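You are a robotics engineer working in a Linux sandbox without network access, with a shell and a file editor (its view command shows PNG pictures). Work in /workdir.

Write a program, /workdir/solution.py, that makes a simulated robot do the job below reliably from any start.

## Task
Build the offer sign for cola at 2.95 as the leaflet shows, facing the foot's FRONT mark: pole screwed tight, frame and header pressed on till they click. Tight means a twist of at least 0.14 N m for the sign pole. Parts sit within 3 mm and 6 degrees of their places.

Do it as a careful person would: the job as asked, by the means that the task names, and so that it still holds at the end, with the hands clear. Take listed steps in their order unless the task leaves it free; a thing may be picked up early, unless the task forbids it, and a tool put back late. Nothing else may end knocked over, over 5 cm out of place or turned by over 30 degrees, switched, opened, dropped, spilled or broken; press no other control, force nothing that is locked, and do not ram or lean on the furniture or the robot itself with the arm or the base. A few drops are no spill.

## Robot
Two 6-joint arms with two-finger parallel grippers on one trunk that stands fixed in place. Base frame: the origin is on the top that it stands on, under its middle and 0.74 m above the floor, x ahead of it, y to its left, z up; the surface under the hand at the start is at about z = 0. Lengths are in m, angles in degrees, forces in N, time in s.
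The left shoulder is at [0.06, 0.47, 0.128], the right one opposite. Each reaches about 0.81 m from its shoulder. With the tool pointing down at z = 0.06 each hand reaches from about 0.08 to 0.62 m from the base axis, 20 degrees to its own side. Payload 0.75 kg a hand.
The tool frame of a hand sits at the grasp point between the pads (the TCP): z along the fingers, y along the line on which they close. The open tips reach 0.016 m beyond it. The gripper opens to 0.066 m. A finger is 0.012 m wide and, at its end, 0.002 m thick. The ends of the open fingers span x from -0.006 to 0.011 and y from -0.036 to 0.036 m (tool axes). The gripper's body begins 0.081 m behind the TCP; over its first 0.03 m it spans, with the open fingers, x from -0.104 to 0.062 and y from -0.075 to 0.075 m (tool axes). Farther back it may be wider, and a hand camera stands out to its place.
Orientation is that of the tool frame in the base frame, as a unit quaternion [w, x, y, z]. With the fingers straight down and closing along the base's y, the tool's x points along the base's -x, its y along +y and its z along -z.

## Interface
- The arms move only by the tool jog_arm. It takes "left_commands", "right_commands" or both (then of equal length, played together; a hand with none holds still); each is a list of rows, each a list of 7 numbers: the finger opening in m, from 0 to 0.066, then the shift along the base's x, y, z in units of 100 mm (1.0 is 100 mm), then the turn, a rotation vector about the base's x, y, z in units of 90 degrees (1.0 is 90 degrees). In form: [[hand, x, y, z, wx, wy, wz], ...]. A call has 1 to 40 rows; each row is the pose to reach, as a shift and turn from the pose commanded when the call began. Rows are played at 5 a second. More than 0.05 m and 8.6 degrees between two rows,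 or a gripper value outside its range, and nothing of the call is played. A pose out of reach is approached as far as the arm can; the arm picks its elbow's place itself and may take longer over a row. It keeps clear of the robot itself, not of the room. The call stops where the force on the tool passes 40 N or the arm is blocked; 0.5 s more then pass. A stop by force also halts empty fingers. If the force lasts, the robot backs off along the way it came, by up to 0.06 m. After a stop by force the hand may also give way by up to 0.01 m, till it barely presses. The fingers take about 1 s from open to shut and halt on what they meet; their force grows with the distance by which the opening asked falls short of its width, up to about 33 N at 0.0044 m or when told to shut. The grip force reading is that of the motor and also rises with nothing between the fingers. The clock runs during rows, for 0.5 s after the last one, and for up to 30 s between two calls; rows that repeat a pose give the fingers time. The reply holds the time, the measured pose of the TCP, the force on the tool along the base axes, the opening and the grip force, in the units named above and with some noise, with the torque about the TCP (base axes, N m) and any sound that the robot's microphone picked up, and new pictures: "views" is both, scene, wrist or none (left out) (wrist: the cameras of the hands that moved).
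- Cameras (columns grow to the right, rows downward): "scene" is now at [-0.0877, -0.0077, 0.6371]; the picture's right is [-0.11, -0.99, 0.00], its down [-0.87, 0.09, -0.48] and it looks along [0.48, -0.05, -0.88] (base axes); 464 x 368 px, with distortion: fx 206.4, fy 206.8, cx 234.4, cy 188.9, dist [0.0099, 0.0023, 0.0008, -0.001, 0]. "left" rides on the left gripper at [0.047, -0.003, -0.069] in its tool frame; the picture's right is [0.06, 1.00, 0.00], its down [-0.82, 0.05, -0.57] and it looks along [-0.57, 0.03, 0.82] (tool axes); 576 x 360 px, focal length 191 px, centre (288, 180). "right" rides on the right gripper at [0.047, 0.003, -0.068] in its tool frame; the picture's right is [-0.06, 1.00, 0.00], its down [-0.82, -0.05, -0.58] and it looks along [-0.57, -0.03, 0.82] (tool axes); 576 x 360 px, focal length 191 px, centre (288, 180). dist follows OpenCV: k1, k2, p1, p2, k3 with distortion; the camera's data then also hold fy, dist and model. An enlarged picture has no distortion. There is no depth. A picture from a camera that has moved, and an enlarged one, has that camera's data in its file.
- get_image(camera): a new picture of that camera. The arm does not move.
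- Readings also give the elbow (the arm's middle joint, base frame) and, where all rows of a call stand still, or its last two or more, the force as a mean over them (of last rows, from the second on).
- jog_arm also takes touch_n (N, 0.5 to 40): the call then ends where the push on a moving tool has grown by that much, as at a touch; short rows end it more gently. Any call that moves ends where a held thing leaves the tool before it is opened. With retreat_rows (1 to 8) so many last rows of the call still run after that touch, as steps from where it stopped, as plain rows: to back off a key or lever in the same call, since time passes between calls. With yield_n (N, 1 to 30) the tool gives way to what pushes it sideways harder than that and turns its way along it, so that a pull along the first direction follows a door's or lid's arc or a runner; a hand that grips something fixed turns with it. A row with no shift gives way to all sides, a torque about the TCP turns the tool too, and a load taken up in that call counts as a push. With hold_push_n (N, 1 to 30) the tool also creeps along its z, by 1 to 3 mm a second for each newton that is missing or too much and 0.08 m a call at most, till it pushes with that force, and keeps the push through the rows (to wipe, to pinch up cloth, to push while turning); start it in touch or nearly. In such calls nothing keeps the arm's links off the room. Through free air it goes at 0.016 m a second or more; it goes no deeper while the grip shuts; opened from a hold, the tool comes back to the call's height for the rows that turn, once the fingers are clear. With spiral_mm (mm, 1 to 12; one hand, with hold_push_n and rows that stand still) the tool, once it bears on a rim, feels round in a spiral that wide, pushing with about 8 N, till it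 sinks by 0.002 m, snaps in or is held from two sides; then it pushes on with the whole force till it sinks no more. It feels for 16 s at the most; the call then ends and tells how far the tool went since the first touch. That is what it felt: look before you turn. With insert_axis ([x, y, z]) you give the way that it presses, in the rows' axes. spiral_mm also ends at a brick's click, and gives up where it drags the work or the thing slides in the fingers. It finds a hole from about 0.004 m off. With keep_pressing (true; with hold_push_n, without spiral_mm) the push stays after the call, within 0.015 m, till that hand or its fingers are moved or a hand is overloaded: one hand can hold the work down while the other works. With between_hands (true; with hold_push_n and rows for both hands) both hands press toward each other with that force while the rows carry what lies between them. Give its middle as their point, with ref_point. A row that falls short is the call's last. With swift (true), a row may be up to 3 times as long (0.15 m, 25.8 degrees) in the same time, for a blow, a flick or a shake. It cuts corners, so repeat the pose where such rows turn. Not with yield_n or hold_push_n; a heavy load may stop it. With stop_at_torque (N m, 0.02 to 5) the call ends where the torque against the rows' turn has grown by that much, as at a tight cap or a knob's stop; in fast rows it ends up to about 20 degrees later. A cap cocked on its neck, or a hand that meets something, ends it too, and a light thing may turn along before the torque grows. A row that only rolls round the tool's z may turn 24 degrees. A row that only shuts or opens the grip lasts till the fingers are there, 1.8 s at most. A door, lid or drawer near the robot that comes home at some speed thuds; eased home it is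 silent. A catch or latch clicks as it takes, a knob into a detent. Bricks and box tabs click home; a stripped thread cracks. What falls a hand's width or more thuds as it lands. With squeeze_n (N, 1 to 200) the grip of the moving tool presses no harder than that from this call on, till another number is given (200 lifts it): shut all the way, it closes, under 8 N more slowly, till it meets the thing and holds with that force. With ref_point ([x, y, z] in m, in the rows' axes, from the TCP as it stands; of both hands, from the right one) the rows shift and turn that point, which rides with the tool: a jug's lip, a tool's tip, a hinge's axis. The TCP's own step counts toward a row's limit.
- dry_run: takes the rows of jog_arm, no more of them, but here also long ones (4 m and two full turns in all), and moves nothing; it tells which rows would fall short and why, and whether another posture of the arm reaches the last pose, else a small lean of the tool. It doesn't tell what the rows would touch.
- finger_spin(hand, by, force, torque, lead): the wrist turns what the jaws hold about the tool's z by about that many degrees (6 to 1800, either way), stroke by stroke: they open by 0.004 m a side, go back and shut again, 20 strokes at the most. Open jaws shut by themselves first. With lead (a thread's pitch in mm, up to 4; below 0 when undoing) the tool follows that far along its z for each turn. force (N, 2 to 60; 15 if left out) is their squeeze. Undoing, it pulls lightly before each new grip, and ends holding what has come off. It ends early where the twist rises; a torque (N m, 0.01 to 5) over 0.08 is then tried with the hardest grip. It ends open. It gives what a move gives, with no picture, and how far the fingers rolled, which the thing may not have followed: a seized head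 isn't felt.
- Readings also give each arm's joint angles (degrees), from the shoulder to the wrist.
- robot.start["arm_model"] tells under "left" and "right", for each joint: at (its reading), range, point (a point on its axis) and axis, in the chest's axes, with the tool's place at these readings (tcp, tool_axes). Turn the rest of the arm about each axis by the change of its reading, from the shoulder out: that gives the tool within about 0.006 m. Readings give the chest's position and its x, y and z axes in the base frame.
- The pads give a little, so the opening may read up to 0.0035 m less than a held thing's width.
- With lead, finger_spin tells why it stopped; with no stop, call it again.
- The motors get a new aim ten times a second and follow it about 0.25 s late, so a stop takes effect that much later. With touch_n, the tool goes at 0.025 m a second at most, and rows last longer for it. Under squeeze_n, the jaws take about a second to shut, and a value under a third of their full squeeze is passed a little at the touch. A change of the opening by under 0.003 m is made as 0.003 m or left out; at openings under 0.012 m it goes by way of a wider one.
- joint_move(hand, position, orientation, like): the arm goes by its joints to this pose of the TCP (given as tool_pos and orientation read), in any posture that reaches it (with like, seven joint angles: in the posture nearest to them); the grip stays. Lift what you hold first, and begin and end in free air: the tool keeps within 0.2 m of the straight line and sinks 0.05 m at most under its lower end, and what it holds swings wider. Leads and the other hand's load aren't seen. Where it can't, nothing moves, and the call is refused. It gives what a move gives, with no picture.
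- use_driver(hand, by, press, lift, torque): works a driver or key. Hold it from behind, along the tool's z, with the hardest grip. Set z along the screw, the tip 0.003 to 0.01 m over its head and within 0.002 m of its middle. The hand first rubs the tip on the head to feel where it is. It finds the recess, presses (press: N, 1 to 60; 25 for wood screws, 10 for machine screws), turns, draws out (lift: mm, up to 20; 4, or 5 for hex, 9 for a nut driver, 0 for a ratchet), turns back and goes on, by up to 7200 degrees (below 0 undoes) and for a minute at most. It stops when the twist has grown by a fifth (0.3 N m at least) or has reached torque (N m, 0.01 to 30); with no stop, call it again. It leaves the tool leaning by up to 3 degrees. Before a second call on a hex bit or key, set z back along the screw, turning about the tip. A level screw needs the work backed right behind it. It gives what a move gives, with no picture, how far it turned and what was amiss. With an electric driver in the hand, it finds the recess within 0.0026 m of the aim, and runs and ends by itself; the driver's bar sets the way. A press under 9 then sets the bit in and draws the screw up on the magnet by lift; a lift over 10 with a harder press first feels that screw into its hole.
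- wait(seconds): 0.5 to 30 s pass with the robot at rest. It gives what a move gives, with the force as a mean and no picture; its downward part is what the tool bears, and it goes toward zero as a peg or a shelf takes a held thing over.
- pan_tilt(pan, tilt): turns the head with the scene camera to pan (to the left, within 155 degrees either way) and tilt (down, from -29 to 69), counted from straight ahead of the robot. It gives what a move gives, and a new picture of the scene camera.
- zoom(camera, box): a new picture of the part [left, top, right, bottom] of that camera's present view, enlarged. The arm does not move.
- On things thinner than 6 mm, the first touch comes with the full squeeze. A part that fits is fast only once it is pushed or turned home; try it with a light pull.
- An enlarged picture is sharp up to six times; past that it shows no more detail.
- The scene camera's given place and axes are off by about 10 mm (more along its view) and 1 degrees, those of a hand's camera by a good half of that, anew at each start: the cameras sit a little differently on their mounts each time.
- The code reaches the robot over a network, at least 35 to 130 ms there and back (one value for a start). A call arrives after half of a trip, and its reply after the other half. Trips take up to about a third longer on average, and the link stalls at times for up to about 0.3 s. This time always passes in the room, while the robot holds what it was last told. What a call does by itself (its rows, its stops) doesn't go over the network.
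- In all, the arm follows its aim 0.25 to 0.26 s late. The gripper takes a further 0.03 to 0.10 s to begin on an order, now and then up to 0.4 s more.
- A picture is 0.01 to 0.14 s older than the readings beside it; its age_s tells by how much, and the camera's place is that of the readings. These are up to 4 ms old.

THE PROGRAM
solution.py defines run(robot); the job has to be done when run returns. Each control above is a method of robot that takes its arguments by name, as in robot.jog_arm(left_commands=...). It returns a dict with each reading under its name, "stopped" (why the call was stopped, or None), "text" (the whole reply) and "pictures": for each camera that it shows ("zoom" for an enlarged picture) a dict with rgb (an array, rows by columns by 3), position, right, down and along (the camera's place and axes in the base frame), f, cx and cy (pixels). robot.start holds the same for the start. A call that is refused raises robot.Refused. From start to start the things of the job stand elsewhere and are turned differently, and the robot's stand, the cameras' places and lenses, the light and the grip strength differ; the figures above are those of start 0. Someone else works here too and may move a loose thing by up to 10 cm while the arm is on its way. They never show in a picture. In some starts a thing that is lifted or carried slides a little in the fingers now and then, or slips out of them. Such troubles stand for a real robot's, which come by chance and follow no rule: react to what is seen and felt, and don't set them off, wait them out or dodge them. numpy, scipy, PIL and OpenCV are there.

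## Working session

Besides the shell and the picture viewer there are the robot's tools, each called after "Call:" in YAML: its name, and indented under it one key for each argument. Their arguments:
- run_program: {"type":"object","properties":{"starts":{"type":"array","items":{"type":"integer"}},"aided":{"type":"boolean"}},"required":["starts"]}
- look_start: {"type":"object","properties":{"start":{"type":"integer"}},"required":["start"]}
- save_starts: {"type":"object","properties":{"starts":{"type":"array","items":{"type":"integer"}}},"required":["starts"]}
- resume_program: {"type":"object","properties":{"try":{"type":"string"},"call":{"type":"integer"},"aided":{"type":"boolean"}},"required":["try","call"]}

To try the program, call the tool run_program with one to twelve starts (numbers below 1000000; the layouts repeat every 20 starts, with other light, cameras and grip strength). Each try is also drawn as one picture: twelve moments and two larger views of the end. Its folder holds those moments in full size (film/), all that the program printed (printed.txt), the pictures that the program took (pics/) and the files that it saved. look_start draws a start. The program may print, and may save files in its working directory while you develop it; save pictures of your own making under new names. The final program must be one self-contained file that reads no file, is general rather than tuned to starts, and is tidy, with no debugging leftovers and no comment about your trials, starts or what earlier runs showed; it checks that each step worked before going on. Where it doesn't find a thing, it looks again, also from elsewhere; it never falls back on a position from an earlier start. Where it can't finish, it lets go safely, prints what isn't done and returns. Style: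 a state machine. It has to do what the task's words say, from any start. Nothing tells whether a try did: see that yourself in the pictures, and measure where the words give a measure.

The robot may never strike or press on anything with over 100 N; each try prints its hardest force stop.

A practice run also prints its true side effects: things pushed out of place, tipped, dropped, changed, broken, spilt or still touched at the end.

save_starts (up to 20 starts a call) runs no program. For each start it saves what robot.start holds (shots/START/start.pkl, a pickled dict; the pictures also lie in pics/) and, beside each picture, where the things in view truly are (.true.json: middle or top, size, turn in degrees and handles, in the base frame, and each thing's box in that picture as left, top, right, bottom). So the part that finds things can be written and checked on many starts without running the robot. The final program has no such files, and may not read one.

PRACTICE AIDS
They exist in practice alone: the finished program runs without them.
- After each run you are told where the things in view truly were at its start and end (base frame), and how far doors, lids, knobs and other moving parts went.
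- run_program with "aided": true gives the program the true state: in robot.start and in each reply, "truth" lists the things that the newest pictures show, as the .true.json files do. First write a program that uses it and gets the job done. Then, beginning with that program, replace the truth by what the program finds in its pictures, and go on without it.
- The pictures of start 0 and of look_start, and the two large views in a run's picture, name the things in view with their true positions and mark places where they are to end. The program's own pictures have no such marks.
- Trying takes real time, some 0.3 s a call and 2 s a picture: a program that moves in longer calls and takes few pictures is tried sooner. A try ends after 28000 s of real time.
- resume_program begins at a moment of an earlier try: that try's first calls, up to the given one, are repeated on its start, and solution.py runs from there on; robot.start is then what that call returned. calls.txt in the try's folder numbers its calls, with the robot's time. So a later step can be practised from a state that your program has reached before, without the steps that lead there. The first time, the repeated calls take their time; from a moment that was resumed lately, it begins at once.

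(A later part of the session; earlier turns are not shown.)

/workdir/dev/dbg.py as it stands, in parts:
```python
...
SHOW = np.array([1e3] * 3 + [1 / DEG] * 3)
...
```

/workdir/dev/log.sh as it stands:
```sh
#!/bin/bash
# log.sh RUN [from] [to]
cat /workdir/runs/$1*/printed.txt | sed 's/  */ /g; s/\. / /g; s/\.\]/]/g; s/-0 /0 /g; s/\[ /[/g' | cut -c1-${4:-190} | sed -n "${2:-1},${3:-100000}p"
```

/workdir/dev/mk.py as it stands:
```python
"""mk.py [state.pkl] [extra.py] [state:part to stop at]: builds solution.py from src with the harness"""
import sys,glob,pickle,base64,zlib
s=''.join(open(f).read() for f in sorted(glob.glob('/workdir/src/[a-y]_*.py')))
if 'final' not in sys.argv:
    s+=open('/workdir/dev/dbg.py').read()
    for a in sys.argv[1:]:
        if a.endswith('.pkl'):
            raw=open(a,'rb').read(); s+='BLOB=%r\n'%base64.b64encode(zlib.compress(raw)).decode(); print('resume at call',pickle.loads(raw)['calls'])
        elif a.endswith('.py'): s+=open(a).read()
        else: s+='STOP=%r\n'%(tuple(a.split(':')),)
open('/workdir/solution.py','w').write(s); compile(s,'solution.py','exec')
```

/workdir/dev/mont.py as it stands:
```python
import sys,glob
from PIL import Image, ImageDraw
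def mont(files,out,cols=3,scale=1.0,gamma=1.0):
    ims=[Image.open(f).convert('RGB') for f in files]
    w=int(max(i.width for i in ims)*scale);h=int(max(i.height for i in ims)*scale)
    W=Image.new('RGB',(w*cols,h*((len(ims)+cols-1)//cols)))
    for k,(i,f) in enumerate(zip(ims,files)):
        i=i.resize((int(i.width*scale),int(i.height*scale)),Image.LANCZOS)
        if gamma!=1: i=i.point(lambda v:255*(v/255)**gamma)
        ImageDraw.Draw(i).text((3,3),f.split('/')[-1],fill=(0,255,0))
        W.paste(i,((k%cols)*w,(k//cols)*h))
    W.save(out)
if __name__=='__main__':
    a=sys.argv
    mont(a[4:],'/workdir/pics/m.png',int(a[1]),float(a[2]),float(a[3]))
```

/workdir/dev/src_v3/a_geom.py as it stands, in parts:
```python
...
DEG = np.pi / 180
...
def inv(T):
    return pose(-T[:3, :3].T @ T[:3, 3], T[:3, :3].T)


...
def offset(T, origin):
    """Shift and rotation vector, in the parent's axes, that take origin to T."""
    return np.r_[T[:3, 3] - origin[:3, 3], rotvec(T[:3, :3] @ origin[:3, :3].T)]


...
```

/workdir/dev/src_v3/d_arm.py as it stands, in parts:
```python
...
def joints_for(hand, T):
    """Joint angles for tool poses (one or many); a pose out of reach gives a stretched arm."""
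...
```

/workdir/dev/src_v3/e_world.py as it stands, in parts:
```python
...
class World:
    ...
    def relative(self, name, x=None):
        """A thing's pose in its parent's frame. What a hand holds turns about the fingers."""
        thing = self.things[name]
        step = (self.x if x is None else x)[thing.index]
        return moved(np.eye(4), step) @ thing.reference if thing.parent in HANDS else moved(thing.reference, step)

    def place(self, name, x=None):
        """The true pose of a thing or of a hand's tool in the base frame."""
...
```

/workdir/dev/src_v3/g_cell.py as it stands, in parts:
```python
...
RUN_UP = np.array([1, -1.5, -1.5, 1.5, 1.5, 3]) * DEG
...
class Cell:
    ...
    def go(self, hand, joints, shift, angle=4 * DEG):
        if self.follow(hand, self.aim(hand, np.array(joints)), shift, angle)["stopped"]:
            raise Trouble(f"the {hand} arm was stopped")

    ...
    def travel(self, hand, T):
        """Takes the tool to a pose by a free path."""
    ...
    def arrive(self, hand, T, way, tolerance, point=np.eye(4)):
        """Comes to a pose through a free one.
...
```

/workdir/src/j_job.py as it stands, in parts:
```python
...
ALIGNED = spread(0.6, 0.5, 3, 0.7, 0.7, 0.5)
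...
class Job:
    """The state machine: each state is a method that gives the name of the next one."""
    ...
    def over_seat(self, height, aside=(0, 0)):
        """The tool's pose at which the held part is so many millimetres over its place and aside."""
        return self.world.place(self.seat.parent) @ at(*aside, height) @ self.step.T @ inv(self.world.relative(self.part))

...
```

Call:
resume_program:
  try: "024_start22"
  call: 163

```text
start 22: the program ran to its end; ended at 451 s after 27 calls; force stops 0; side effects: offer frame is still touched; picture: runs/026_start22/film.png
truly, at the start (base frame, m): sign foot middle [0.125, 0.043, 0.016], turned 82.0 degrees; cola tile middle [0.313, -0.221, 0.043], turned -87.0 degrees; number two tile middle [0.263, -0.316, 0.043], turned -87.0 degrees; number nine tile middle [0.207, -0.297, 0.043], turned -87.0 degrees; number five tile middle [0.258, -0.212, 0.043], turned -87.0 degrees; sign pole middle [0.162, 0.198, 0.013], turned 3.0 degrees; price frame middle [0.246, 0.249, 0.042], turned -97.0 degrees; sign header middle [0.368, 0.247, 0.019], turned -97.0 degrees; tea tile middle [0.317, -0.301, 0.043], turned -87.0 degrees; number seven tile middle [0.26, -0.264, 0.043], turned -87.0 degrees; leaflet middle [0.54, 0.053, 0.133], turned -91.0 degrees; tile holder middle [0.26, -0.264, 0.011], turned -87.0 degrees; number three tile middle [0.204, -0.237, 0.043], turned -87.0 degrees
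truly, at the end (base frame, m): sign foot middle [0.122, 0.054, 0.016], turned 78.0 degrees; cola tile middle [0.313, -0.221, 0.043], turned -87.0 degrees; number two tile middle [0.263, -0.316, 0.043], turned -87.0 degrees; number nine tile middle [0.207, -0.297, 0.043], turned -87.0 degrees; number five tile middle [0.258, -0.212, 0.043], turned -87.0 degrees; sign pole middle [0.122, 0.054, 0.055], turned -44.0 degrees; price frame middle [0.123, 0.051, 0.174], turned 78.0 degrees; sign header middle [0.368, 0.247, 0.019], turned -97.0 degrees; tea tile middle [0.317, -0.301, 0.043], turned -87.0 degrees; number seven tile middle [0.26, -0.264, 0.043], turned -87.0 degrees; number three tile middle [0.204, -0.237, 0.043], turned -87.0 degrees; tile holder middle [0.26, -0.264, 0.011], turned -87.0 degrees; leaflet middle [0.54, 0.053, 0.133], turned -91.0 degrees
from 1 [ 0.58  2.01 -1.86 -0.23  1.4   0.57  4.07 -3.55 -5.42]
1.6 [ 0.51  2.09 -1.7  -0.19  1.31  0.5   3.67 -3.26 -6.82]
3.2 [ 0.52  2.06 -1.59 -0.19  1.22  0.5   3.68 -3.07 -7.22]
5.8 [ 0.52  2.16 -1.64 -0.25  1.29  0.51  3.47 -3.17 -7.62]
10.3 [ 0.46  2.25 -1.59 -0.21  1.3   0.45  3.18 -2.97 -8.52]
18.9 [ 0.48  2.28 -1.48 -0.27  1.26  0.56  3.08 -2.68 -9.33]
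35.5 [  0.47   2.34  -1.33  -0.32   1.15   0.57   2.78  -2.48 -10.53]
from -1 [  0.07   3.35  -0.58  -0.51   0.76  -0.29  -1.11  -1.43 -21.87]
1.6 [  0.09   3.3   -0.62  -0.55   0.69  -0.26  -1.02  -1.83 -21.37]
3.2 [  0.13   3.31  -0.74  -0.55   0.81  -0.22  -0.72  -1.93 -20.77]
5.7 [  0.1    3.11  -0.67  -0.53   0.68  -0.18  -0.82  -2.02 -19.66]
10.3 [  0.08   3.07  -0.9   -0.47   0.85  -0.21  -0.72  -2.41 -18.16]
18.9 [  0.16   2.88  -1.07  -0.55   0.89  -0.12  -0.33  -2.9  -15.95]
35.5 [  0.09   2.67  -1.16  -0.44   0.99  -0.21  -0.43  -2.89 -13.95]
step 0.2 [  0.14   2.74  -1.23  -0.06   1.08   0.19   1.18  -2.7  -14.04]
1.6 [  0.14   2.7   -1.18  -0.06   1.06   0.2    1.18  -2.5  -14.04]
3.2 [  0.15   2.69  -1.14  -0.06   1.04   0.21   1.28  -2.4  -14.14]
5.7 [  0.18   2.72  -1.18  -0.12   1.14   0.25   1.28  -2.2  -14.14]
10.3 [  0.22   2.62  -1.06  -0.12   1.12   0.29   1.48  -1.7  -14.04]
18.9 [  0.21   2.61  -1.04  -0.02   1.17   0.26   1.69  -1.41 -14.03]
step -0.2 [  0.02   2.62  -1.07  -0.17   0.97   0.09  -0.13  -2.5  -14.04]
1.6 [ -0.01   2.64  -1.17  -0.17   1.05   0.06  -0.33  -2.69 -13.64]
3.2 [ -0.04   2.61  -1.15  -0.12   0.96   0.02  -0.33  -2.9  -13.53]
5.7 [ -0.04   2.54  -1.15  -0.16   0.88   0.03  -0.43  -3.19 -13.03]
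10.3 [ -0.02   2.57  -1.34  -0.25   0.99   0.06  -0.54  -3.68 -12.24]
18.9 [ -0.07   2.37  -1.24  -0.24   0.82   0.08  -0.84  -3.78 -11.33]
Not done: frame, cola, two, nine, five, header.
```

```bash
cd /workdir && cat > dev/x_creep.py <<'EOF'

def _mount(self):
    cell, world, name, seat, hand = self.cell, self.world, self.part, self.seat, self.step.hand
    cell.travel(hand, self.over_seat(seat.entry + 40))
    point = world.relative(name)
    def err(T): return offset(inv(T @ point) @ world.place(hand) @ point, np.eye(4)) * SHOW
    T, way = self.over_seat(seat.entry + 12), self.over_seat(seat.entry + 30)
    cell.arrive(hand, T, way, ALIGNED, point)
    goal, free = joints_for(hand, T), joints_for(hand, way)
    for label, route, pace, ang in (('std', [free, free + RUN_UP, free, goal], 0.012, 2), ('slow', [free, free + RUN_UP, free, goal], 0.004, 0.7),
                               ('direct', [free + RUN_UP * [.7, .7, .7, 1, 1, 1], goal], 0.006, 1), ('updown', [free, goal], 0.012, 2)):
        E = []
        for k in range(7):
            cell.go(hand, route, pace, ang * DEG); E.append(err(T))
        E = np.array(E); np.set_printoptions(precision=2)
        print(label, 'mean', E.mean(0), 'sd', E.std(0), 'x', E[:, 0])
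    return 'done'
Job.mount = _mount
EOF
python3 dev/mk.py runs/024_start22/state_163_mount_frame.pkl dev/x_creep.py
```

```text
resume at call 163
```

Call:
resume_program:
  try: "024_start22"
  call: 163

```text
start 22: the program ran to its end; ended at 425 s after 33 calls; force stops 0; side effects: offer frame is still touched; picture: runs/027_start22/film.png
truly, at the start (base frame, m): sign foot middle [0.125, 0.043, 0.016], turned 82.0 degrees; cola tile middle [0.313, -0.221, 0.043], turned -87.0 degrees; number two tile middle [0.263, -0.316, 0.043], turned -87.0 degrees; number nine tile middle [0.207, -0.297, 0.043], turned -87.0 degrees; number five tile middle [0.258, -0.212, 0.043], turned -87.0 degrees; sign pole middle [0.162, 0.198, 0.013], turned 3.0 degrees; price frame middle [0.246, 0.249, 0.042], turned -97.0 degrees; sign header middle [0.368, 0.247, 0.019], turned -97.0 degrees; tea tile middle [0.317, -0.301, 0.043], turned -87.0 degrees; number seven tile middle [0.26, -0.264, 0.043], turned -87.0 degrees; leaflet middle [0.54, 0.053, 0.133], turned -91.0 degrees; tile holder middle [0.26, -0.264, 0.011], turned -87.0 degrees; number three tile middle [0.204, -0.237, 0.043], turned -87.0 degrees
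truly, at the end (base frame, m): sign foot middle [0.122, 0.054, 0.016], turned 78.0 degrees; cola tile middle [0.313, -0.221, 0.043], turned -87.0 degrees; number two tile middle [0.263, -0.316, 0.043], turned -87.0 degrees; number nine tile middle [0.207, -0.297, 0.043], turned -87.0 degrees; number five tile middle [0.258, -0.212, 0.043], turned -87.0 degrees; sign pole middle [0.122, 0.054, 0.055], turned -44.0 degrees; price frame middle [0.122, 0.056, 0.143], turned 78.0 degrees; sign header middle [0.368, 0.247, 0.019], turned -97.0 degrees; tea tile middle [0.317, -0.301, 0.043], turned -87.0 degrees; number seven tile middle [0.26, -0.264, 0.043], turned -87.0 degrees; number three tile middle [0.204, -0.237, 0.043], turned -87.0 degrees; tile holder middle [0.26, -0.264, 0.011], turned -87.0 degrees; leaflet middle [0.54, 0.053, 0.133], turned -91.0 degrees
    #168 arrive left: [-0.6 -3.1 -4.5] [-0.9  1.4 -0.1] [ 0.1  1.  -0.4] [ 0.8 -1.7  0.1  0.2  0.   0.2]
std mean [-0.22  0.63 -0.36 -0.08 -0.01  0.01] sd [0.66 0.43 0.34 0.15 0.07 0.13] x [-0.94 -0.57 -1.19  0.35 -0.26  0.64  0.43]
slow mean [-0.19  0.36 -0.23 -0.09  0.08  0.02] sd [0.51 0.27 0.32 0.09 0.1  0.1 ] x [-0.35 -0.46 -0.52 -0.45 -0.18  1.02 -0.42]
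direct mean [ 0.03  0.26 -0.48 -0.06  0.02 -0.02] sd [0.61 0.38 0.51 0.08 0.13 0.1 ] x [ 0.79  0.52  0.06  0.54 -1.11 -0.34 -0.26]
updown mean [-0.32  1.24 -1.22  0.06  0.02  0.07] sd [0.59 0.22 1.01 0.03 0.14 0.  ] x [ 0.01 -0.31 -0.95 -0.65  0.26  0.55 -1.16]
Not done: frame, cola, two, nine, five, header.
```

```bash
cd /workdir && cat dev/t_plan.py; export OMP_NUM_THREADS=1 OPENBLAS_NUM_THREADS=1; timeout 500 python3 dev/t_plan.py 9 15 16
```

```text
exec(open('/workdir/dev/t_survey.py').read().replace("if __name__=='__main__':","if 0:"))
def desc(g):
    p=apply(g.T,[.002,0,.008])*1e3; z=g.T[:3,2]; return f"{p[0]:.0f},{p[1]:.0f},{p[2]:.0f}/{np.arccos(-z[2])/DEG:.0f}"
def be(c,hand,T,path=True):
    q=joints_for(hand,T); ok=not path or c.space(hand).path(c.posture(hand),q) is not None
    c.world.joints[hand]=q-c.world.x[c.world.zero[hand]]; return '' if ok else ' NOPATH'
for i in map(int,sys.argv[1:]):
    c=restored(i); w=c.world; print('==',i,end=' ')
    for name,seat in SEATS.items():
        t0=time.time(); out=[]
        try:
            while True:
                P=Planner(c,name); s=P.next_step(); o=OTHER[s.hand]
                if s.state!='hand_over': out.append(be(c,o,PARKED[o]))
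                c.readings[s.hand+'_width']=s.grasp.opening
                if s.state=='mount':
                    c.readings[s.hand+'_width']=s.grasp.width; c.readings[o+'_width']=.066
                    T=w.place(seat.parent)@s.T@s.grasp.T
                    out.append('M q3=%.0f e%.0f'%(joints_for(s.hand,T)[2]/DEG,ease(joints_for(s.hand,T)))+be(c,s.hand,at(z=seat.entry+40)@T))
                    L=lookout(c,o,apply(w.place(seat.parent)@s.T,seat.entry*MM*Z))
                    out.append('NOLOOK' if L is None else 'L%.0f'%(np.arccos(abs(L[:3,2]@T[:3,1]))/DEG)+be(c,o,L))
                    be(c,s.hand,T@at(z=-45),False); c.readings[s.hand+'_width']=s.grasp.width+.02; break
                out.append(f'{s.state} {s.hand[0]} {desc(s.grasp)}')
                if s.state=='hand_over': out.append(be(c,s.hand,PARKED[s.hand])+be(c,o,s.T@inv(w.relative(name))))
                G=w.place(name)@s.grasp.T; out.append(be(c,s.hand,G@at(z=-90)))
                be(c,s.hand,at(z=50)@G if s.state=='pick' else G,False); c.readings[s.hand+'_width']=s.grasp.width
                if s.state=='hand_over': be(c,o,w.place(o)@at(z=-45),False); c.readings[o+'_width']=c.grasp[o].width+.02
                c.grasp[s.hand]=s.grasp; w.put(name,SHAPES[name],s.hand,inv(s.grasp.T),spread(1,1,1,1,1,1))
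        except Trouble as e: out.append('FAILED')
        w.put(name,SHAPES[name],seat.parent,seat.T,spread(1,1,1,1,1,1))
        print(name,' '.join(filter(None,out)).replace('hand_over','HO').replace('pick ',''),end='; ' if name!='header' else '\n',flush=True)
== 9 pole l 0,0,9/90 HO r 0,0,44/30 M q3=96 e30 L22; frame l 58,0,52/45 HO r 0,0,14/10 M q3=51 e25 L20; cola r 0,0,60/30 M q3=61 e35 L20; two r 0,0,60/30 M q3=67 e40 L20; nine r 0,0,60/30 M q3=70 e42 L20; five r 0,0,60/15 M q3=66 e38 L22; header l 0,0,27/15 M q3=86 e32 L20
== 15 pole l 0,0,44/75 M q3=114 e30 L28; frame l 0,0,14/0 M q3=80 e31 L39; cola r 0,0,60/15 M q3=90 e57 L35; two r 0,0,60/15 M q3=74 e47 L28; nine r 0,0,60/30 M q3=79 e42 L22; five r 0,0,60/0 HO l 9,0,14/90 HO r 0,0,60/30 M q3=67 e40 L20; header l 65,3,19/90 HO r 0,0,27/30 M q3=87 e44 L22
== 16 pole l 0,0,44/0 M q3=95 e48 L35; frame l -65,14,9/90 HO r 0,0,14/10 M q3=49 e23 L24; cola r -26,0,59/15 HO l 26,0,59/45 M q3=101 e55 L21; two l -9,0,59/45 HO r 9,0,14/90 HO l 0,0,60/0 M q3=83 e40 L21; nine l 0,0,60/30 M q3=78 e26 L26; five l 0,0,60/30 M q3=84 e29 L26; header l 65,3,19/90 HO r -60,0,11/180 HO l 0,0,27/15 M q3=86 e43 L26
```

```bash
cd /workdir && for r in 29 35 36; do echo "--- $r"; dev/log.sh 024_start$r 1 100000 150 | grep -E "^==|Setback" | head -60; done
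```

```text
--- 29
== survey pole #2 t=0.0 cpu=1 
== pick pole #18 t=6.0 cpu=29 left pad [0 0 9] z [1 0 0] x [0 0 1] open 49
== hand_over pole #34 t=67.4 cpu=39 right pad [0 0 44] z [0 0.5 -0.9] x [0 -0.9 -0.5] open 42
== mount pole #51 t=106.1 cpu=43 right pad [0 -0.2 42.6] z [0 0.5 -0.9] x [0 -0.9 -0.5] open 42
== screw pole #90 t=162.4 cpu=54 
== check pole #140 t=272.7 cpu=57 
== pick frame #147 t=287.9 cpu=60 left pad [-80 0 14] z [0.7 0 -0.7] x [-0.7 0 -0.7] open 44
== hand_over frame #160 t=316.5 cpu=67 right pad [0 0 14] z [-0.2 0 -1 ] x [-1 0 0.2] open 44
== mount frame #176 t=349.8 cpu=72 right pad [2.1 0 11.1] z [-0.2 0 -1 ] x [-1 0 0.2] open 44
== check frame #210 t=401.4 cpu=80 
== pick cola #215 t=409.3 cpu=83 right pad [26 0 59] z [-0.5 0 -0.9] x [-0.9 0 0.5] open 24
Setback in pick: the right arm has no free way.
== recover cola #216 t=410.7 cpu=84 
== survey cola #218 t=417.9 cpu=85 
== pick cola #218 t=417.9 cpu=85 right pad [26 0 59] z [-0.5 0 -0.9] x [-0.9 0 0.5] open 24
== mount cola #233 t=441.2 cpu=87 right pad [27.2 0.3 63.5] z [-0.6 0 -0.8] x [-0.8 0 0.6] open 24
Setback in mount: it found no way there; nothing moved.
== recover cola #324 t=587.3 cpu=118 
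== survey cola #327 t=600.8 cpu=118 
== hand_over cola #327 t=600.8 cpu=119 left pad [-26 0 14] z [1 0 0] x [0 0 -1] open 24
Setback in hand_over: the cola is not where it was.
== recover cola #341 t=629.8 cpu=121 
Setback in recover: the right arm fell short.
== recover cola #346 t=640.4 cpu=121 
== survey cola #348 t=648.6 cpu=122 
== hand_over cola #348 t=648.6 cpu=122 left pad [-26 0 59] z [0.7 0 -0.7] x [0.7 0 0.7] open 24
Setback in hand_over: the cola is not where it was.
== recover cola #359 t=673.4 cpu=124 
== survey cola #364 t=691.2 cpu=125 
== hand_over cola #364 t=691.2 cpu=125 left pad [-26 0 59] z [0.7 0 -0.7] x [0.7 0 0.7] open 24
== mount cola #381 t=727.1 cpu=128 left pad [-22.2 0 55 ] z [0.7 0 -0.7] x [0.7 0 0.7] open 24
Setback in mount: the frame is not where it was.
== recover cola #390 t=737.9 cpu=133 
== survey cola #395 t=761.7 cpu=133 
== mount cola #397 t=761.7 cpu=135 left pad [-22.3 0.2 55.6] z [0.7 0 -0.7] x [0.7 0 0.7] open 24
Setback in mount: the frame is not where it was.
== recover cola #406 t=774.7 cpu=140 
== survey cola #410 t=793.0 cpu=140 
== mount cola #412 t=793.0 cpu=142 left pad [-21.8 0.2 56 ] z [0.7 0 -0.8] x [0.8 0 0.7] open 24
Setback in mount: the frame is not where it was.
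== give_up cola #421 t=805.9 cpu=147 
== finish cola #429 t=839.0 cpu=147 
--- 35
== survey pole #2 t=0.0 cpu=1 
== pick pole #17 t=5.7 cpu=24 left pad [0 0 44] z [1 0 -0.3] x [-0.3 0 -1 ] open 42
== mount pole #30 t=55.5 cpu=33 left pad [0.4 0 43.7] z [1 0 -0.2] x [-0.2 0 -1 ] open 42
== screw pole #65 t=111.5 cpu=41 
== check pole #111 t=205.9 cpu=44 
== pick frame #118 t=217.7 cpu=47 left pad [0 0 14] z [0 0 -1] x [-1 0 0] open 44
== mount frame #130 t=240.9 cpu=53 left pad [-1.6 -0.1 13.7] z [0 0 -1] x [-1 0 -0] open 44
== check frame #174 t=312.0 cpu=64 
== pick cola #179 t=319.8 cpu=68 right pad [0 0 60] z [0.3 0 -1 ] x [-1 0 -0.3] open 24
Setback in pick: the holder is not where it was.
== recover cola #182 t=328.6 cpu=69 
== survey cola #184 t=333.8 cpu=69 
== pick cola #186 t=333.8 cpu=73 right pad [0 0 60] z [0.3 0 -1 ] x [-1 0 -0.3] open 24
== mount cola #198 t=355.2 cpu=75 right pad [-0.7 -0.2 59.7] z [0.3 0 -1 ] x [-1 0 -0.3] open 24
== check cola #241 t=419.7 cpu=92 
== pick two #246 t=427.6 cpu=95 right pad [0 0 60] z [0.3 0 -1 ] x [-1 0 -0.3] open 24
== mount two #261 t=451.6 cpu=98 right pad [-0.6 -0.1 59.7] z [0.3 0 -1 ] x [-1 0 -0.3] open 24
== check two #306 t=522.7 cpu=115 
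== pick nine #311 t=530.3 cpu=119 right pad [0 0 60] z [0.5 0 -0.9] x [-0.9 0 -0.5] open 24
== mount nine #323 t=548.6 cpu=121 right pad [-1.5 -0.1 58.2] z [0.5 0 -0.9] x [-0.9 0 -0.5] open 24
== check nine #371 t=625.5 cpu=137 
== pick five #376 t=633.5 cpu=140 right pad [9 0 59] z [0.5 0 -0.9] x [-0.9 0 -0.5] open 24
== mount five #389 t=655.2 cpu=143 right pad [8.6 0 59.9] z [0.5 0 -0.9] x [-0.9 0 -0.5] open 24
== check five #474 t=784.1 cpu=168 
== pick header #479 t=791.0 cpu=171 left pad [65 3.5 19 ] z [0 -1 0] x [-1 0 0] open 58
== hand_over header #492 t=811.6 cpu=173 right pad [0 0 27] z [0.5 0 -0.9] x [-0.9 0 -0.5] open 36
== mount header #508 t=838.1 cpu=175 right pad [-0.9 -0.1 27.5] z [0.5 0 -0.9] x [-0.9 0 -0.5] open 36
== check header #565 t=907.8 cpu=193 
== finish #569 t=907.8 cpu=195 
--- 36
== survey pole #2 t=0.0 cpu=1 
== pick pole #18 t=6.1 cpu=24 left pad [0 0 44] z [0 0 -1] x [-0.9 -0.5 0 ] open 42
== mount pole #35 t=63.3 cpu=35 left pad [0.2 0 42.8] z [0 0 -1] x [-0.9 -0.5 0 ] open 42
== screw pole #62 t=106.9 cpu=41 
== check pole #107 t=196.0 cpu=44 
== pick frame #114 t=209.7 cpu=46 left pad [-65 14.2 9 ] z [0 -1 0] x [1 0 0] open 38
== hand_over frame #126 t=228.2 cpu=51 right pad [0 0 14] z [-0.2 0 -1 ] x [-1 0 0.2] open 44
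== mount frame #143 t=264.6 cpu=54 right pad [0.9 -0.1 11.5] z [-0.2 0 -1 ] x [-1 0 0.2] open 44
== check frame #188 t=337.6 cpu=65 
== pick cola #193 t=347.4 cpu=70 right pad [-26 0 59] z [0.3 0 -1 ] x [1 0 0.3] open 24
== hand_over cola #205 t=364.7 cpu=72 left pad [26 0 59] z [-0.7 0 -0.7] x [0.7 0 -0.7] open 24
== mount cola #221 t=394.9 cpu=75 left pad [26.5 -0.1 58.8] z [-0.7 0 -0.7] x [0.7 0 -0.7] open 24
Setback in mount: the cola is not where it was.
== recover cola #383 t=615.4 cpu=138 
== survey cola #387 t=631.9 cpu=139 
== mount cola #387 t=631.9 cpu=139 left pad [24.4 -1.4 54.4] z [-0.7 0 -0.7] x [0.7 -0.1 -0.7] open 24
Setback in mount: the cola is not where it was.
== recover cola #396 t=641.9 cpu=143 
== survey cola #400 t=658.1 cpu=144 
== mount cola #400 t=658.1 cpu=144 left pad [24.4 -1.4 54.5] z [-0.7 0 -0.7] x [0.7 -0.1 -0.7] open 24
Setback in mount: the cola is not where it was.
== recover cola #441 t=709.1 cpu=159 
== survey cola #445 t=724.8 cpu=159 
== hand_over cola #445 t=724.8 cpu=159 right pad [-26 0 14] z [1 0 0] x [0 0 -1] open 24
== hand_over cola #464 t=755.7 cpu=163 left pad [0 0 60] z [-0.3 0 -1 ] x [-1 0 0.3] open 24
Setback in hand_over: the cola is not where it was.
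== recover cola #476 t=776.4 cpu=165 
== survey cola #480 t=788.5 cpu=165 
== hand_over cola #480 t=788.5 cpu=165 left pad [0 0 60] z [-0.3 0 -1 ] x [-1 0 0.3] open 24
== mount cola #501 t=827.2 cpu=168 left pad [0 -0.2 60.7] z [-0.2 0 -1 ] x [-1 0 0.2] open 24
Setback in mount: the cola is not where it was.
== recover cola #572 t=934.0 cpu=197 
== survey cola #575 t=953.2 cpu=197 
== hand_over cola #575 t=953.2 cpu=197 right pad [26 0 14] z [-1 0 0] x [0 0 1] open 24
== hand_over cola #590 t=977.8 cpu=199 left pad [0 0 60] z [-0.3 0 -1 ] x [-1 0 0.3] open 24
== mount cola #611 t=1016.2 cpu=202 left pad [-0.9 0 59.4] z [-0.3 0 -1 ] x [-1 0 0.3] open 24
== check cola #660 t=1091.7 cpu=218 
== pick two #665 t=1102.5 cpu=224 left pad [-9 0 59] z [0.7 0 -0.7] x [0.7 0 0.7] open 24
== hand_over two #679 t=1129.1 cpu=227 right pad [9 0 14] z [-1 0 0] x [0 0 1] open 24
== hand_over two #694 t=1155.7 cpu=229 left pad [0 0 60] z [-0.3 0 -1 ] x [-1 0 0.3] open 24
== mount two #712 t=1205.6 cpu=232 left pad [-2 0 61.2] z [-0.3 0 -1 ] x [-1 0 0.3] open 24
== check two #755 t=1263.0 cpu=248 
== pick nine #760 t=1270.7 cpu=251 left pad [-9 0 59] z [0.5 0 -0.9] x [0.9 0 0.5] open 24
== mount nine #774 t=1298.7 cpu=253 left pad [-10.1 0.1 59.2] z [0.5 0 -0.9] x [0.9 0 0.5] open 24
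== check nine #810 t=1354.4 cpu=263 
== pick five #815 t=1362.5 cpu=266 left pad [0 0 60] z [0.5 0 -0.9] x [-0.9 0 -0.5] open 24
== mount five #827 t=1380.3 cpu=268 left pad [0.8 0 60.6] z [0.5 0 -0.9] x [-0.9 0 -0.5] open 24
== check five #874 t=1443.6 cpu=280 
== pick header #879 t=1450.5 cpu=283 left pad [65 3.5 19 ] z [0 -1 0] x [1 0 0] open 58
== hand_over header #891 t=1469.2 cpu=285 right pad [-60 0 11] z [0 0 1] x [1 0 0] open 36
== hand_over header #908 t=1498.7 cpu=287 left pad [0 0 27] z [-0.3 0 -1 ] x [-1 0 0.3] open 36
== mount header #928 t=1541.7 cpu=290 left pad [-1.3 -0.1 26.5] z [-0.3 0 -1 ] x [-1 0 0.3] open 36
== check header #1010 t=1653.4 cpu=312 
== finish #1014 t=1653.4 cpu=314 
```

```bash
cd /workdir && cat > dev/qstat.py <<'EOF'
import re,sys,glob,collections,numpy as np
S=collections.defaultdict(list)
for pat in sys.argv[1:]:
  for f in glob.glob(f'/workdir/runs/{pat}*/printed.txt'):
    st=hand=part=None
    for l in open(f):
        m=re.match(r'== (\w+) (\w*) #\d+ t=\S+ cpu=\d+ ?(\w*)',l)
        if m:
            st,part=m[1],m[2]; hand=m[3] or hand
        m=re.match(r'\s+#\d+ (\w+) sees (\w+): q (\S+)',l)
        if m:
            n=m[2]; n='digit' if n in('two','nine','five') else n
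            S[st,n,'PART' if m[2]==part else 'base','scene' if m[1]=='scene' else 'own' if m[1]==hand else 'other'].append(float(m[3]))
for k in sorted(S): print(*k,len(S[k]),np.round(np.percentile(S[k],[0,10,50,90]),2))
EOF
python3 dev/qstat.py 024_start22 024_start26 024_start35 023_start13 023_start0
```

```text
check cola PART other 5 [0.65 0.68 0.72 0.78]
check cola PART own 5 [0.79 0.79 0.85 0.96]
check digit PART other 15 [0.65 0.69 0.77 0.89]
check digit PART own 15 [0.71 0.75 0.82 0.96]
check foot base other 43 [0.   0.   0.97 0.99]
check foot base own 43 [0.   0.65 0.97 0.98]
check frame PART other 5 [0.1  0.38 0.81 0.89]
check frame PART own 5 [0.69 0.7  0.79 0.88]
check frame base other 33 [0.56 0.63 0.83 0.89]
check frame base own 33 [0.   0.   0.78 0.93]
check header PART other 13 [0.63 0.66 0.9  0.91]
check header PART own 13 [0.   0.   0.   0.96]
check pole PART other 5 [0.6  0.62 0.68 0.73]
check pole PART own 5 [0.6  0.61 0.65 0.75]
hand_over frame PART other 3 [0.72 0.72 0.74 0.74]
hand_over frame PART own 10 [0.48 0.54 0.58 0.78]
hand_over header PART other 3 [0.7  0.74 0.88 0.89]
hand_over header PART own 12 [0.84 0.88 0.94 0.97]
hand_over pole PART other 2 [0.7  0.7  0.7  0.71]
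hand_over pole PART own 9 [0.54 0.56 0.58 0.69]
mount cola PART other 27 [0.54 0.63 0.81 0.91]
mount cola PART own 27 [0.7  0.76 0.81 0.85]
mount digit PART other 90 [0.48 0.6  0.77 0.87]
mount digit PART own 90 [0.58 0.64 0.78 0.84]
mount foot base other 236 [0.   0.   0.74 0.99]
mount foot base own 236 [0.   0.89 0.97 0.99]
mount frame PART other 57 [0.08 0.54 0.84 0.9 ]
mount frame PART own 57 [0.52 0.61 0.69 0.76]
mount frame base other 152 [0.48 0.6  0.79 0.86]
mount frame base own 152 [0.   0.   0.87 0.93]
mount header PART other 35 [0.12 0.59 0.63 0.81]
mount header PART own 35 [0.54 0.67 0.78 0.88]
mount pole PART other 27 [0.65 0.7  0.74 0.83]
mount pole PART own 27 [0.42 0.5  0.54 0.77]
pick cola PART own 21 [0.6  0.73 0.83 0.96]
pick digit PART own 63 [0.58 0.71 0.81 0.92]
pick frame PART own 24 [0.63 0.71 0.85 0.94]
pick header PART own 25 [0.   0.77 0.93 0.98]
pick holder base own 21 [0.42 0.77 0.85 0.9 ]
pick pole PART own 24 [0.5  0.55 0.68 0.75]
screw foot base other 12 [0.94 0.94 0.96 0.97]
screw foot base own 18 [0.91 0.92 0.97 0.99]
survey foot base scene 5 [0.91 0.92 0.97 0.98]
survey frame PART scene 1 [0.95 0.95 0.95 0.95]
survey frame base scene 5 [0.89 0.91 0.94 0.95]
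survey header PART scene 1 [0.69 0.69 0.69 0.69]
survey header base scene 5 [0.62 0.68 0.82 0.95]
survey holder base scene 6 [0.55 0.58 0.67 0.68]
survey pole PART scene 5 [0.59 0.59 0.67 0.7 ]
```

```bash
cd /workdir && ls runs/024_start35/fit_5[0-6]*header.jpg | head -8; ls runs/024_start22/fit_6[01]*header.jpg | head; python3 dev/mont.py 1 0.9 1 $(ls runs/024_start35/fit_5[2-6]*left_header.jpg | head -1) $(ls runs/024_start22/fit_6[01]*right_header.jpg | head -1) $(ls runs/024_start26/fit_*_header.jpg | tail -5 | head -2)
```

```text
runs/024_start35/fit_502_right_header.jpg
runs/024_start35/fit_507_right_header.jpg
runs/024_start35/fit_513_right_header.jpg
runs/024_start35/fit_515_left_header.jpg
runs/024_start35/fit_520_right_header.jpg
runs/024_start35/fit_522_left_header.jpg
runs/024_start35/fit_525_right_header.jpg
runs/024_start35/fit_527_left_header.jpg
runs/024_start22/fit_602_left_header.jpg
runs/024_start22/fit_604_right_header.jpg
runs/024_start22/fit_610_left_header.jpg
runs/024_start22/fit_612_right_header.jpg
runs/024_start22/fit_616_left_header.jpg
runs/024_start22/fit_618_right_header.jpg
```

View /workdir/pics/m.png

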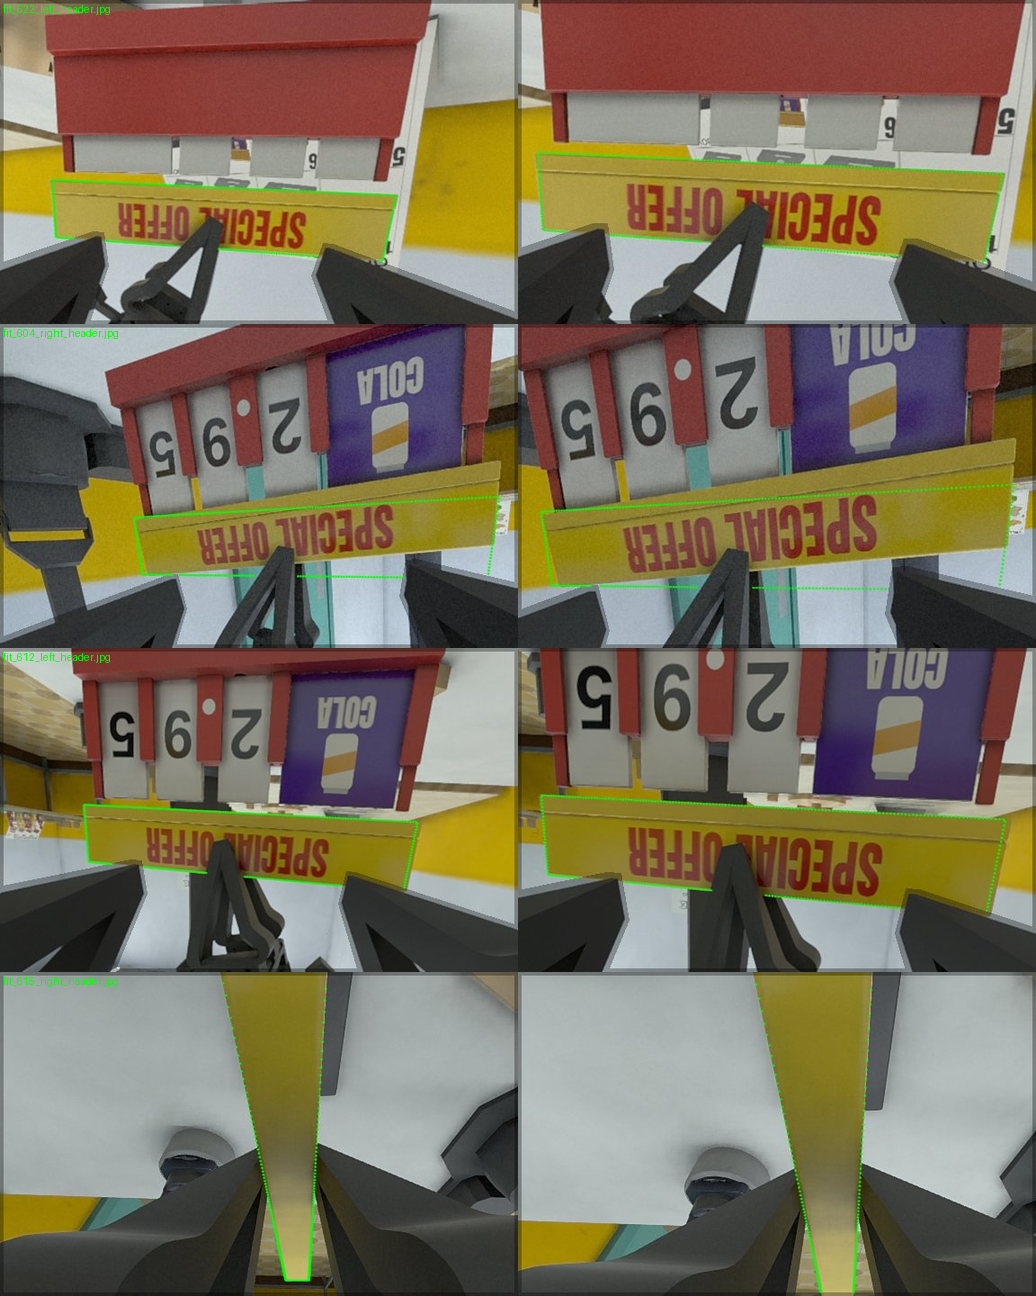

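```bash
cd /workdir && dev/log.sh 024_start22 1 100000 170 | awk '/== pick header/{p=1} p' | head -60; echo; dev/log.sh 024_start26 1 100000 170 | grep -B3 -A8 "frame: q 0.[0-4]" | head -50
```

```text
== pick header #572 t=1094.3 cpu=352 left pad [0 0 27] z [-0.3 0 -1 ] x [-1 0 0.3] open 36
 #575 left sees header: q 0.93 off [0 0 -0.8 -0.7 -2.5 0 ] chi 15 
 examined header by left: best 0.93 next 0.81 at [368.9 240.5 -0.9] z [0 0 1]
 #577 left sees header: q 0.71 off [2.8 -1.7 -1.4 -0.5 -0.9 0 ] chi 12 
 there? False [-2.8 -6.4 -32.5 0.6 0.4 0.7]
 #579 arrive left: [-3 -4.2 -2 ] [0.2 -1 -0.2 -0.1 0.2 0 ]
 #580 left sees header: q 0.85 off [2.2 -1.3 0 -0.3 -0.5 0.2] chi 7 
 there? False [0.8 -3.9 -0.1 0.4 0.5 0.4]
 #581 arrive left: [1.3 -0.9 -0.1 0.2 0.2 -0.3]
 #582 left sees header: q 0.91 off [-0.2 0.1 0.4 0.2 0 0.1] chi 1 
 there? False [1.5 -1.7 0.4 0.2 0.1 -0.1]
 #583 arrive left: [-0.5 -0.4 -0.3 0 0.1 0.1]
 #584 left sees header: q 0.90 off [-0.3 0.3 0.4 0.1 0 0.1] chi 1 
 there? True [-0.8 -1.3 0.1 0.1 0.1 0.2]
 #586 left shut on 15.0 force 31.4
 #588 left sees header: q 0.88 off [-0.1 -1.3 0.8 0.4 0 0.2] chi 0 
== mount header #588 t=1120.0 cpu=355 left pad [-1.5 0 26.1] z [-0.3 0 -1 ] x [-1 0 0.3] open 36
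 #593 left sees foot: q 0.89 off [-12.6 11.9 1.6 0.5 1 -1.5] chi 7 
 #593 left sees frame: q 0.64 off [-0.3 -0.1 0.1 0.1 -0.1 0.3] chi 1 
 #593 left sees header: q 0.93 off [0.1 0.4 -2.5 -0.3 -0.1 0 ] chi 4 
 #595 right sees foot: q 0.00 off [0 0 0 0 0 0] chi 0 REJECTED
 #595 right sees frame: q 0.60 off [3.5 -8.3 0.6 0.1 0.2 1.2] chi 8 
 #595 right sees header: q 0.63 off [-1.9 -0.6 2.7 0.7 2 -0.1] chi 13 
 frame on foot [-0.4 -0.3 0.8 0.1 -0.1 0.3]
 #595 MISPLACED [-7.8 -17.9 43.3 0.1 1.9 2.4] in hand [-0.8 1.4 0.8 -1.9 0.4 -0.7]
 #599 arrive left: [-2.3 -7 -1.4] [-0.5 -0.8 -0.4] [-0.3 -0.7 0.8] [-0.1 0.3 0.6 0 0.1 -0.1]
 #600 arrive left: [-0.3 -0.2 1.1 0 0 -0.2]
 #602 left sees foot: q 0.96 off [0.6 -0.6 1 -0.1 -0.1 -0.1] chi 1 
 #602 left sees frame: q 0.00 off [0 0 0 0 0 0] chi 0 REJECTED
 #602 left sees header: q 0.54 off [-0.6 -2.3 -0.5 -4.8 1 -0.2] chi 4 
 #604 right sees foot: q 0.00 off [0 0 0 0 0 0] chi 0 REJECTED
 #604 right sees frame: q 0.67 off [0 -0.1 -0.4 0 0.1 0.1] chi 4 
 #604 right sees header: q 0.12 off [0 -0.3 -1.3 0.8 -0.1 0 ] chi 2 REJECTED
 frame on foot [-0.4 -0.2 0.8 0.1 -0.1 0.3]
 #604 MISPLACED [-2 0 13.1 0 4.6 -0.4] in hand [1.6 1.4 1.6 -1.8 5.3 -0.5]
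 there? False [-2 0 0.1 0 4.6 -0.4]
 #608 arrive left: [-1 0.2 1.4] [1 0.8 0.2] [0.9 -0.5 -0.3] [-0.8 0.3 0.1 0 0.2 -0.1]
 #610 left sees foot: q 0.96 off [-0.5 0.5 0.6 0.1 0.1 0 ] chi 1 
 #610 left sees frame: q 0.00 off [0 0 0 0 0 0] chi 0 REJECTED
 #610 left sees header: q 0.78 off [0.6 0.6 -8 0.5 -0.1 0.1] chi 32 
 #612 right sees foot: q 0.00 off [0 0 0 0 0 0] chi 0 REJECTED
 #612 right sees frame: q 0.72 off [0 0 -0.2 0 0.1 0 ] chi 1 
 #612 right sees header: q 0.81 off [-1.6 -1.3 0 1.1 0.2 0.2] chi 7 
 frame on foot [-0.4 -0.2 0.8 0.1 -0.1 0.2]
 #612 MISPLACED [-1.4 0.4 4.7 0.3 -1.4 0.1] in hand [0.8 1.8 9.7 -2.4 3.9 -0.7]
 there? False [-1.4 0.4 -8.3 0.3 -1.4 0.1]
 #614 arrive left: [1.3 -0.5 -0.5] [0.1 0 -1.4 0.1 0 0.4]
 #616 left sees foot: q 0.96 off [-0.1 0.3 0.2 0 0 0 ] chi 0 
 #616 left sees frame: q 0.00 off [0 0 0 0 0 0] chi 0 REJECTED
 #616 left sees header: q 0.88 off [0.4 1.1 -1.5 0.2 -0.1 0 ] chi 2 
 #618 right sees foot: q 0.00 off [0 0 0 0 0 0] chi 0 REJECTED
 #618 right sees frame: q 0.70 off [0 -0.2 0 0 0.1 0 ] chi 1 
 #618 right sees header: q 0.63 off [-0.8 -0.7 1.5 -0.3 -0.2 0 ] chi 8 
 frame on foot [-0.4 -0.2 0.8 0.1 -0.1 0.2]
 #618 MISPLACED [0.9 0.3 11.6 -0.3 -0.1 0.2] in hand [0.4 1.6 10.1 -2.3 4 -0.7]
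 there? False [0.9 0.3 -1.4 -0.3 -0.1 0.2]
 #619 arrive left: [-0.1 -0.4 0 0 0.1 0.3]
 #621 left sees foot: q 0.96 off [-0.1 -0.1 0.3 0 0 0 ] chi 0 
 #621 left sees frame: q 0.00 off [0 0 0 0 0 0] chi 0 REJECTED
 #621 left sees header: q 0.90 off [0.4 1.1 -1.2 0.3 -0.2 0 ] chi 2 

 #586 right sees header: q 0.92 off [0 -0.7 0.9 0.2 -0.3 0.4] chi 0 
== mount header #587 t=947.5 cpu=220 right pad [0.7 0 26.1] z [0.3 0 -1 ] x [-1 0 -0.3] open 36
 #593 right sees foot: q 0.99 off [-3.2 -2 0.1 -0.1 0.3 0.2] chi 0 
 #593 right sees frame: q 0.00 off [0 0 0 0 0 0] chi 0 REJECTED
 #593 right sees header: q 0.88 off [-0.2 0 -0.4 -0.1 0.3 -0.3] chi 0 
 #595 left sees foot: q 0.00 off [0 0 0 0 0 0] chi 0 REJECTED
 #595 left sees frame: q 0.70 off [4.2 2.7 -3.4 0.4 -0.2 -0.2] chi 1 
 #595 left sees header: q 0.87 off [2.9 -3.2 1.8 -1.6 -0.2 0.1] chi 11 
 frame on foot [-0.2 0.1 0.8 0 0.1 1.2]
 #595 MISPLACED [-2.1 -0.2 48.1 0.7 1 0.3] in hand [2.2 1.4 -1.3 -2 -0.3 0.3]
 #597 arrive right: [2.3 -2.9 -0.6] [-0.2 0.1 1.3 -0.4 0.1 0 ]
 #598 arrive right: [-0.1 -0.1 2 -0.5 0.3 0.1]
 #600 right sees foot: q 0.99 off [0.1 -0.3 0 0 0 0.1] chi 0 
 #600 right sees frame: q 0.00 off [0 0 0 0 0 0] chi 0 REJECTED
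 #600 right sees header: q 0.86 off [-0.6 0 0 0 0 -0.1] chi 0 
 #602 left sees foot: q 0.00 off [0 0 0 0 0 0] chi 0 REJECTED
 #602 left sees frame: q 0.67 off [-0.1 0.1 -0.2 0 0 0 ] chi 1 
 #602 left sees header: q 0.61 off [1.3 -0.1 -0.8 0.1 -0.1 0 ] chi 4 
 frame on foot [-0.2 0.1 0.8 0 0.1 1.1]
 #602 MISPLACED [-1.5 1.5 14.2 -0.5 0.2 -0.2] in hand [3.3 1.3 -1.6 -2 -0.3 0.3]
 there? False [-1.5 1.5 1.2 -0.5 0.2 -0.2]
 #603 arrive right: [0.3 -0.3 2.2 -0.2 0 -0.1]
 #605 right sees foot: q 0.99 off [0.3 0.1 0 0 0 0 ] chi 0 
 #605 right sees frame: q 0.00 off [0 0 0 0 0 0] chi 0 REJECTED
 #605 right sees header: q 0.85 off [-0.7 0 0 0 0.1 -0.1] chi 0 
 #607 left sees foot: q 0.00 off [0 0 0 0 0 0] chi 0 REJECTED
 #607 left sees frame: q 0.68 off [-0.1 0 0 0 0 0 ] chi 0 
 #607 left sees header: q 0.62 off [0.8 0 -0.1 0.1 -0.2 0 ] chi 2 
 frame on foot [-0.2 0.1 0.8 0 0.1 1.1]
 #607 MISPLACED [-0.3 1.2 14.1 -0.2 0 -0.1] in hand [3.7 1.3 -1.7 -1.9 -0.4 0.4]
 there? False [-0.3 1.2 1.1 -0.2 0 -0.1]
 #608 arrive right: [0.2 -0.2 1.1 -0.3 0.1 -0.1]
 #610 right sees foot: q 0.99 off [0 0 0 0 0 0] chi 0 
 #610 right sees frame: q 0.00 off [0 0 0 0 0 0] chi 0 REJECTED
 #610 right sees header: q 0.86 off [-0.7 0 0 0 0.1 0 ] chi 0 
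 #612 left sees foot: q 0.00 off [0 0 0 0 0 0] chi 0 REJECTED
 #612 left sees frame: q 0.67 off [-0.1 0 0 0 0 0 ] chi 0 
 #612 left sees header: q 0.63 off [0.6 0.1 0 0.2 -0.2 0 ] chi 2 
 frame on foot [-0.2 0 0.8 0 0.1 1.1]
 #612 MISPLACED [-0.1 1.5 13.3 -0.3 0.1 -0.2] in hand [3.8 1.3 -1.8 -1.8 -0.4 0.4]
 there? False [-0.1 1.5 0.3 -0.3 0.1 -0.2]
 #613 arrive right: [-0.2 -0.1 1.3 -0.3 0 0.1]
 #615 right sees foot: q 0.99 off [0.3 -0.2 0 0 0 0 ] chi 0 
 #615 right sees frame: q 0.00 off [0 0 0 0 0 0] chi 0 REJECTED
 #615 right sees header: q 0.86 off [-0.7 -0.1 -0.1 0 0.1 0 ] chi 0 
 #617 left sees foot: q 0.00 off [0 0 0 0 0 0] chi 0 REJECTED
 #617 left sees frame: q 0.68 off [-0.3 0 0 0 0 0 ] chi 3 
 #617 left sees header: q 0.61 off [0.1 0.1 0.1 0.2 -0.2 -0.1] chi 1 
 frame on foot [-0.2 0 0.8 0 0.1 1.1]
 #617 MISPLACED [-0.2 1.6 14 -0.2 0 -0.1] in hand [3.5 1.2 -1.7 -1.8 -0.4 0.4]
```

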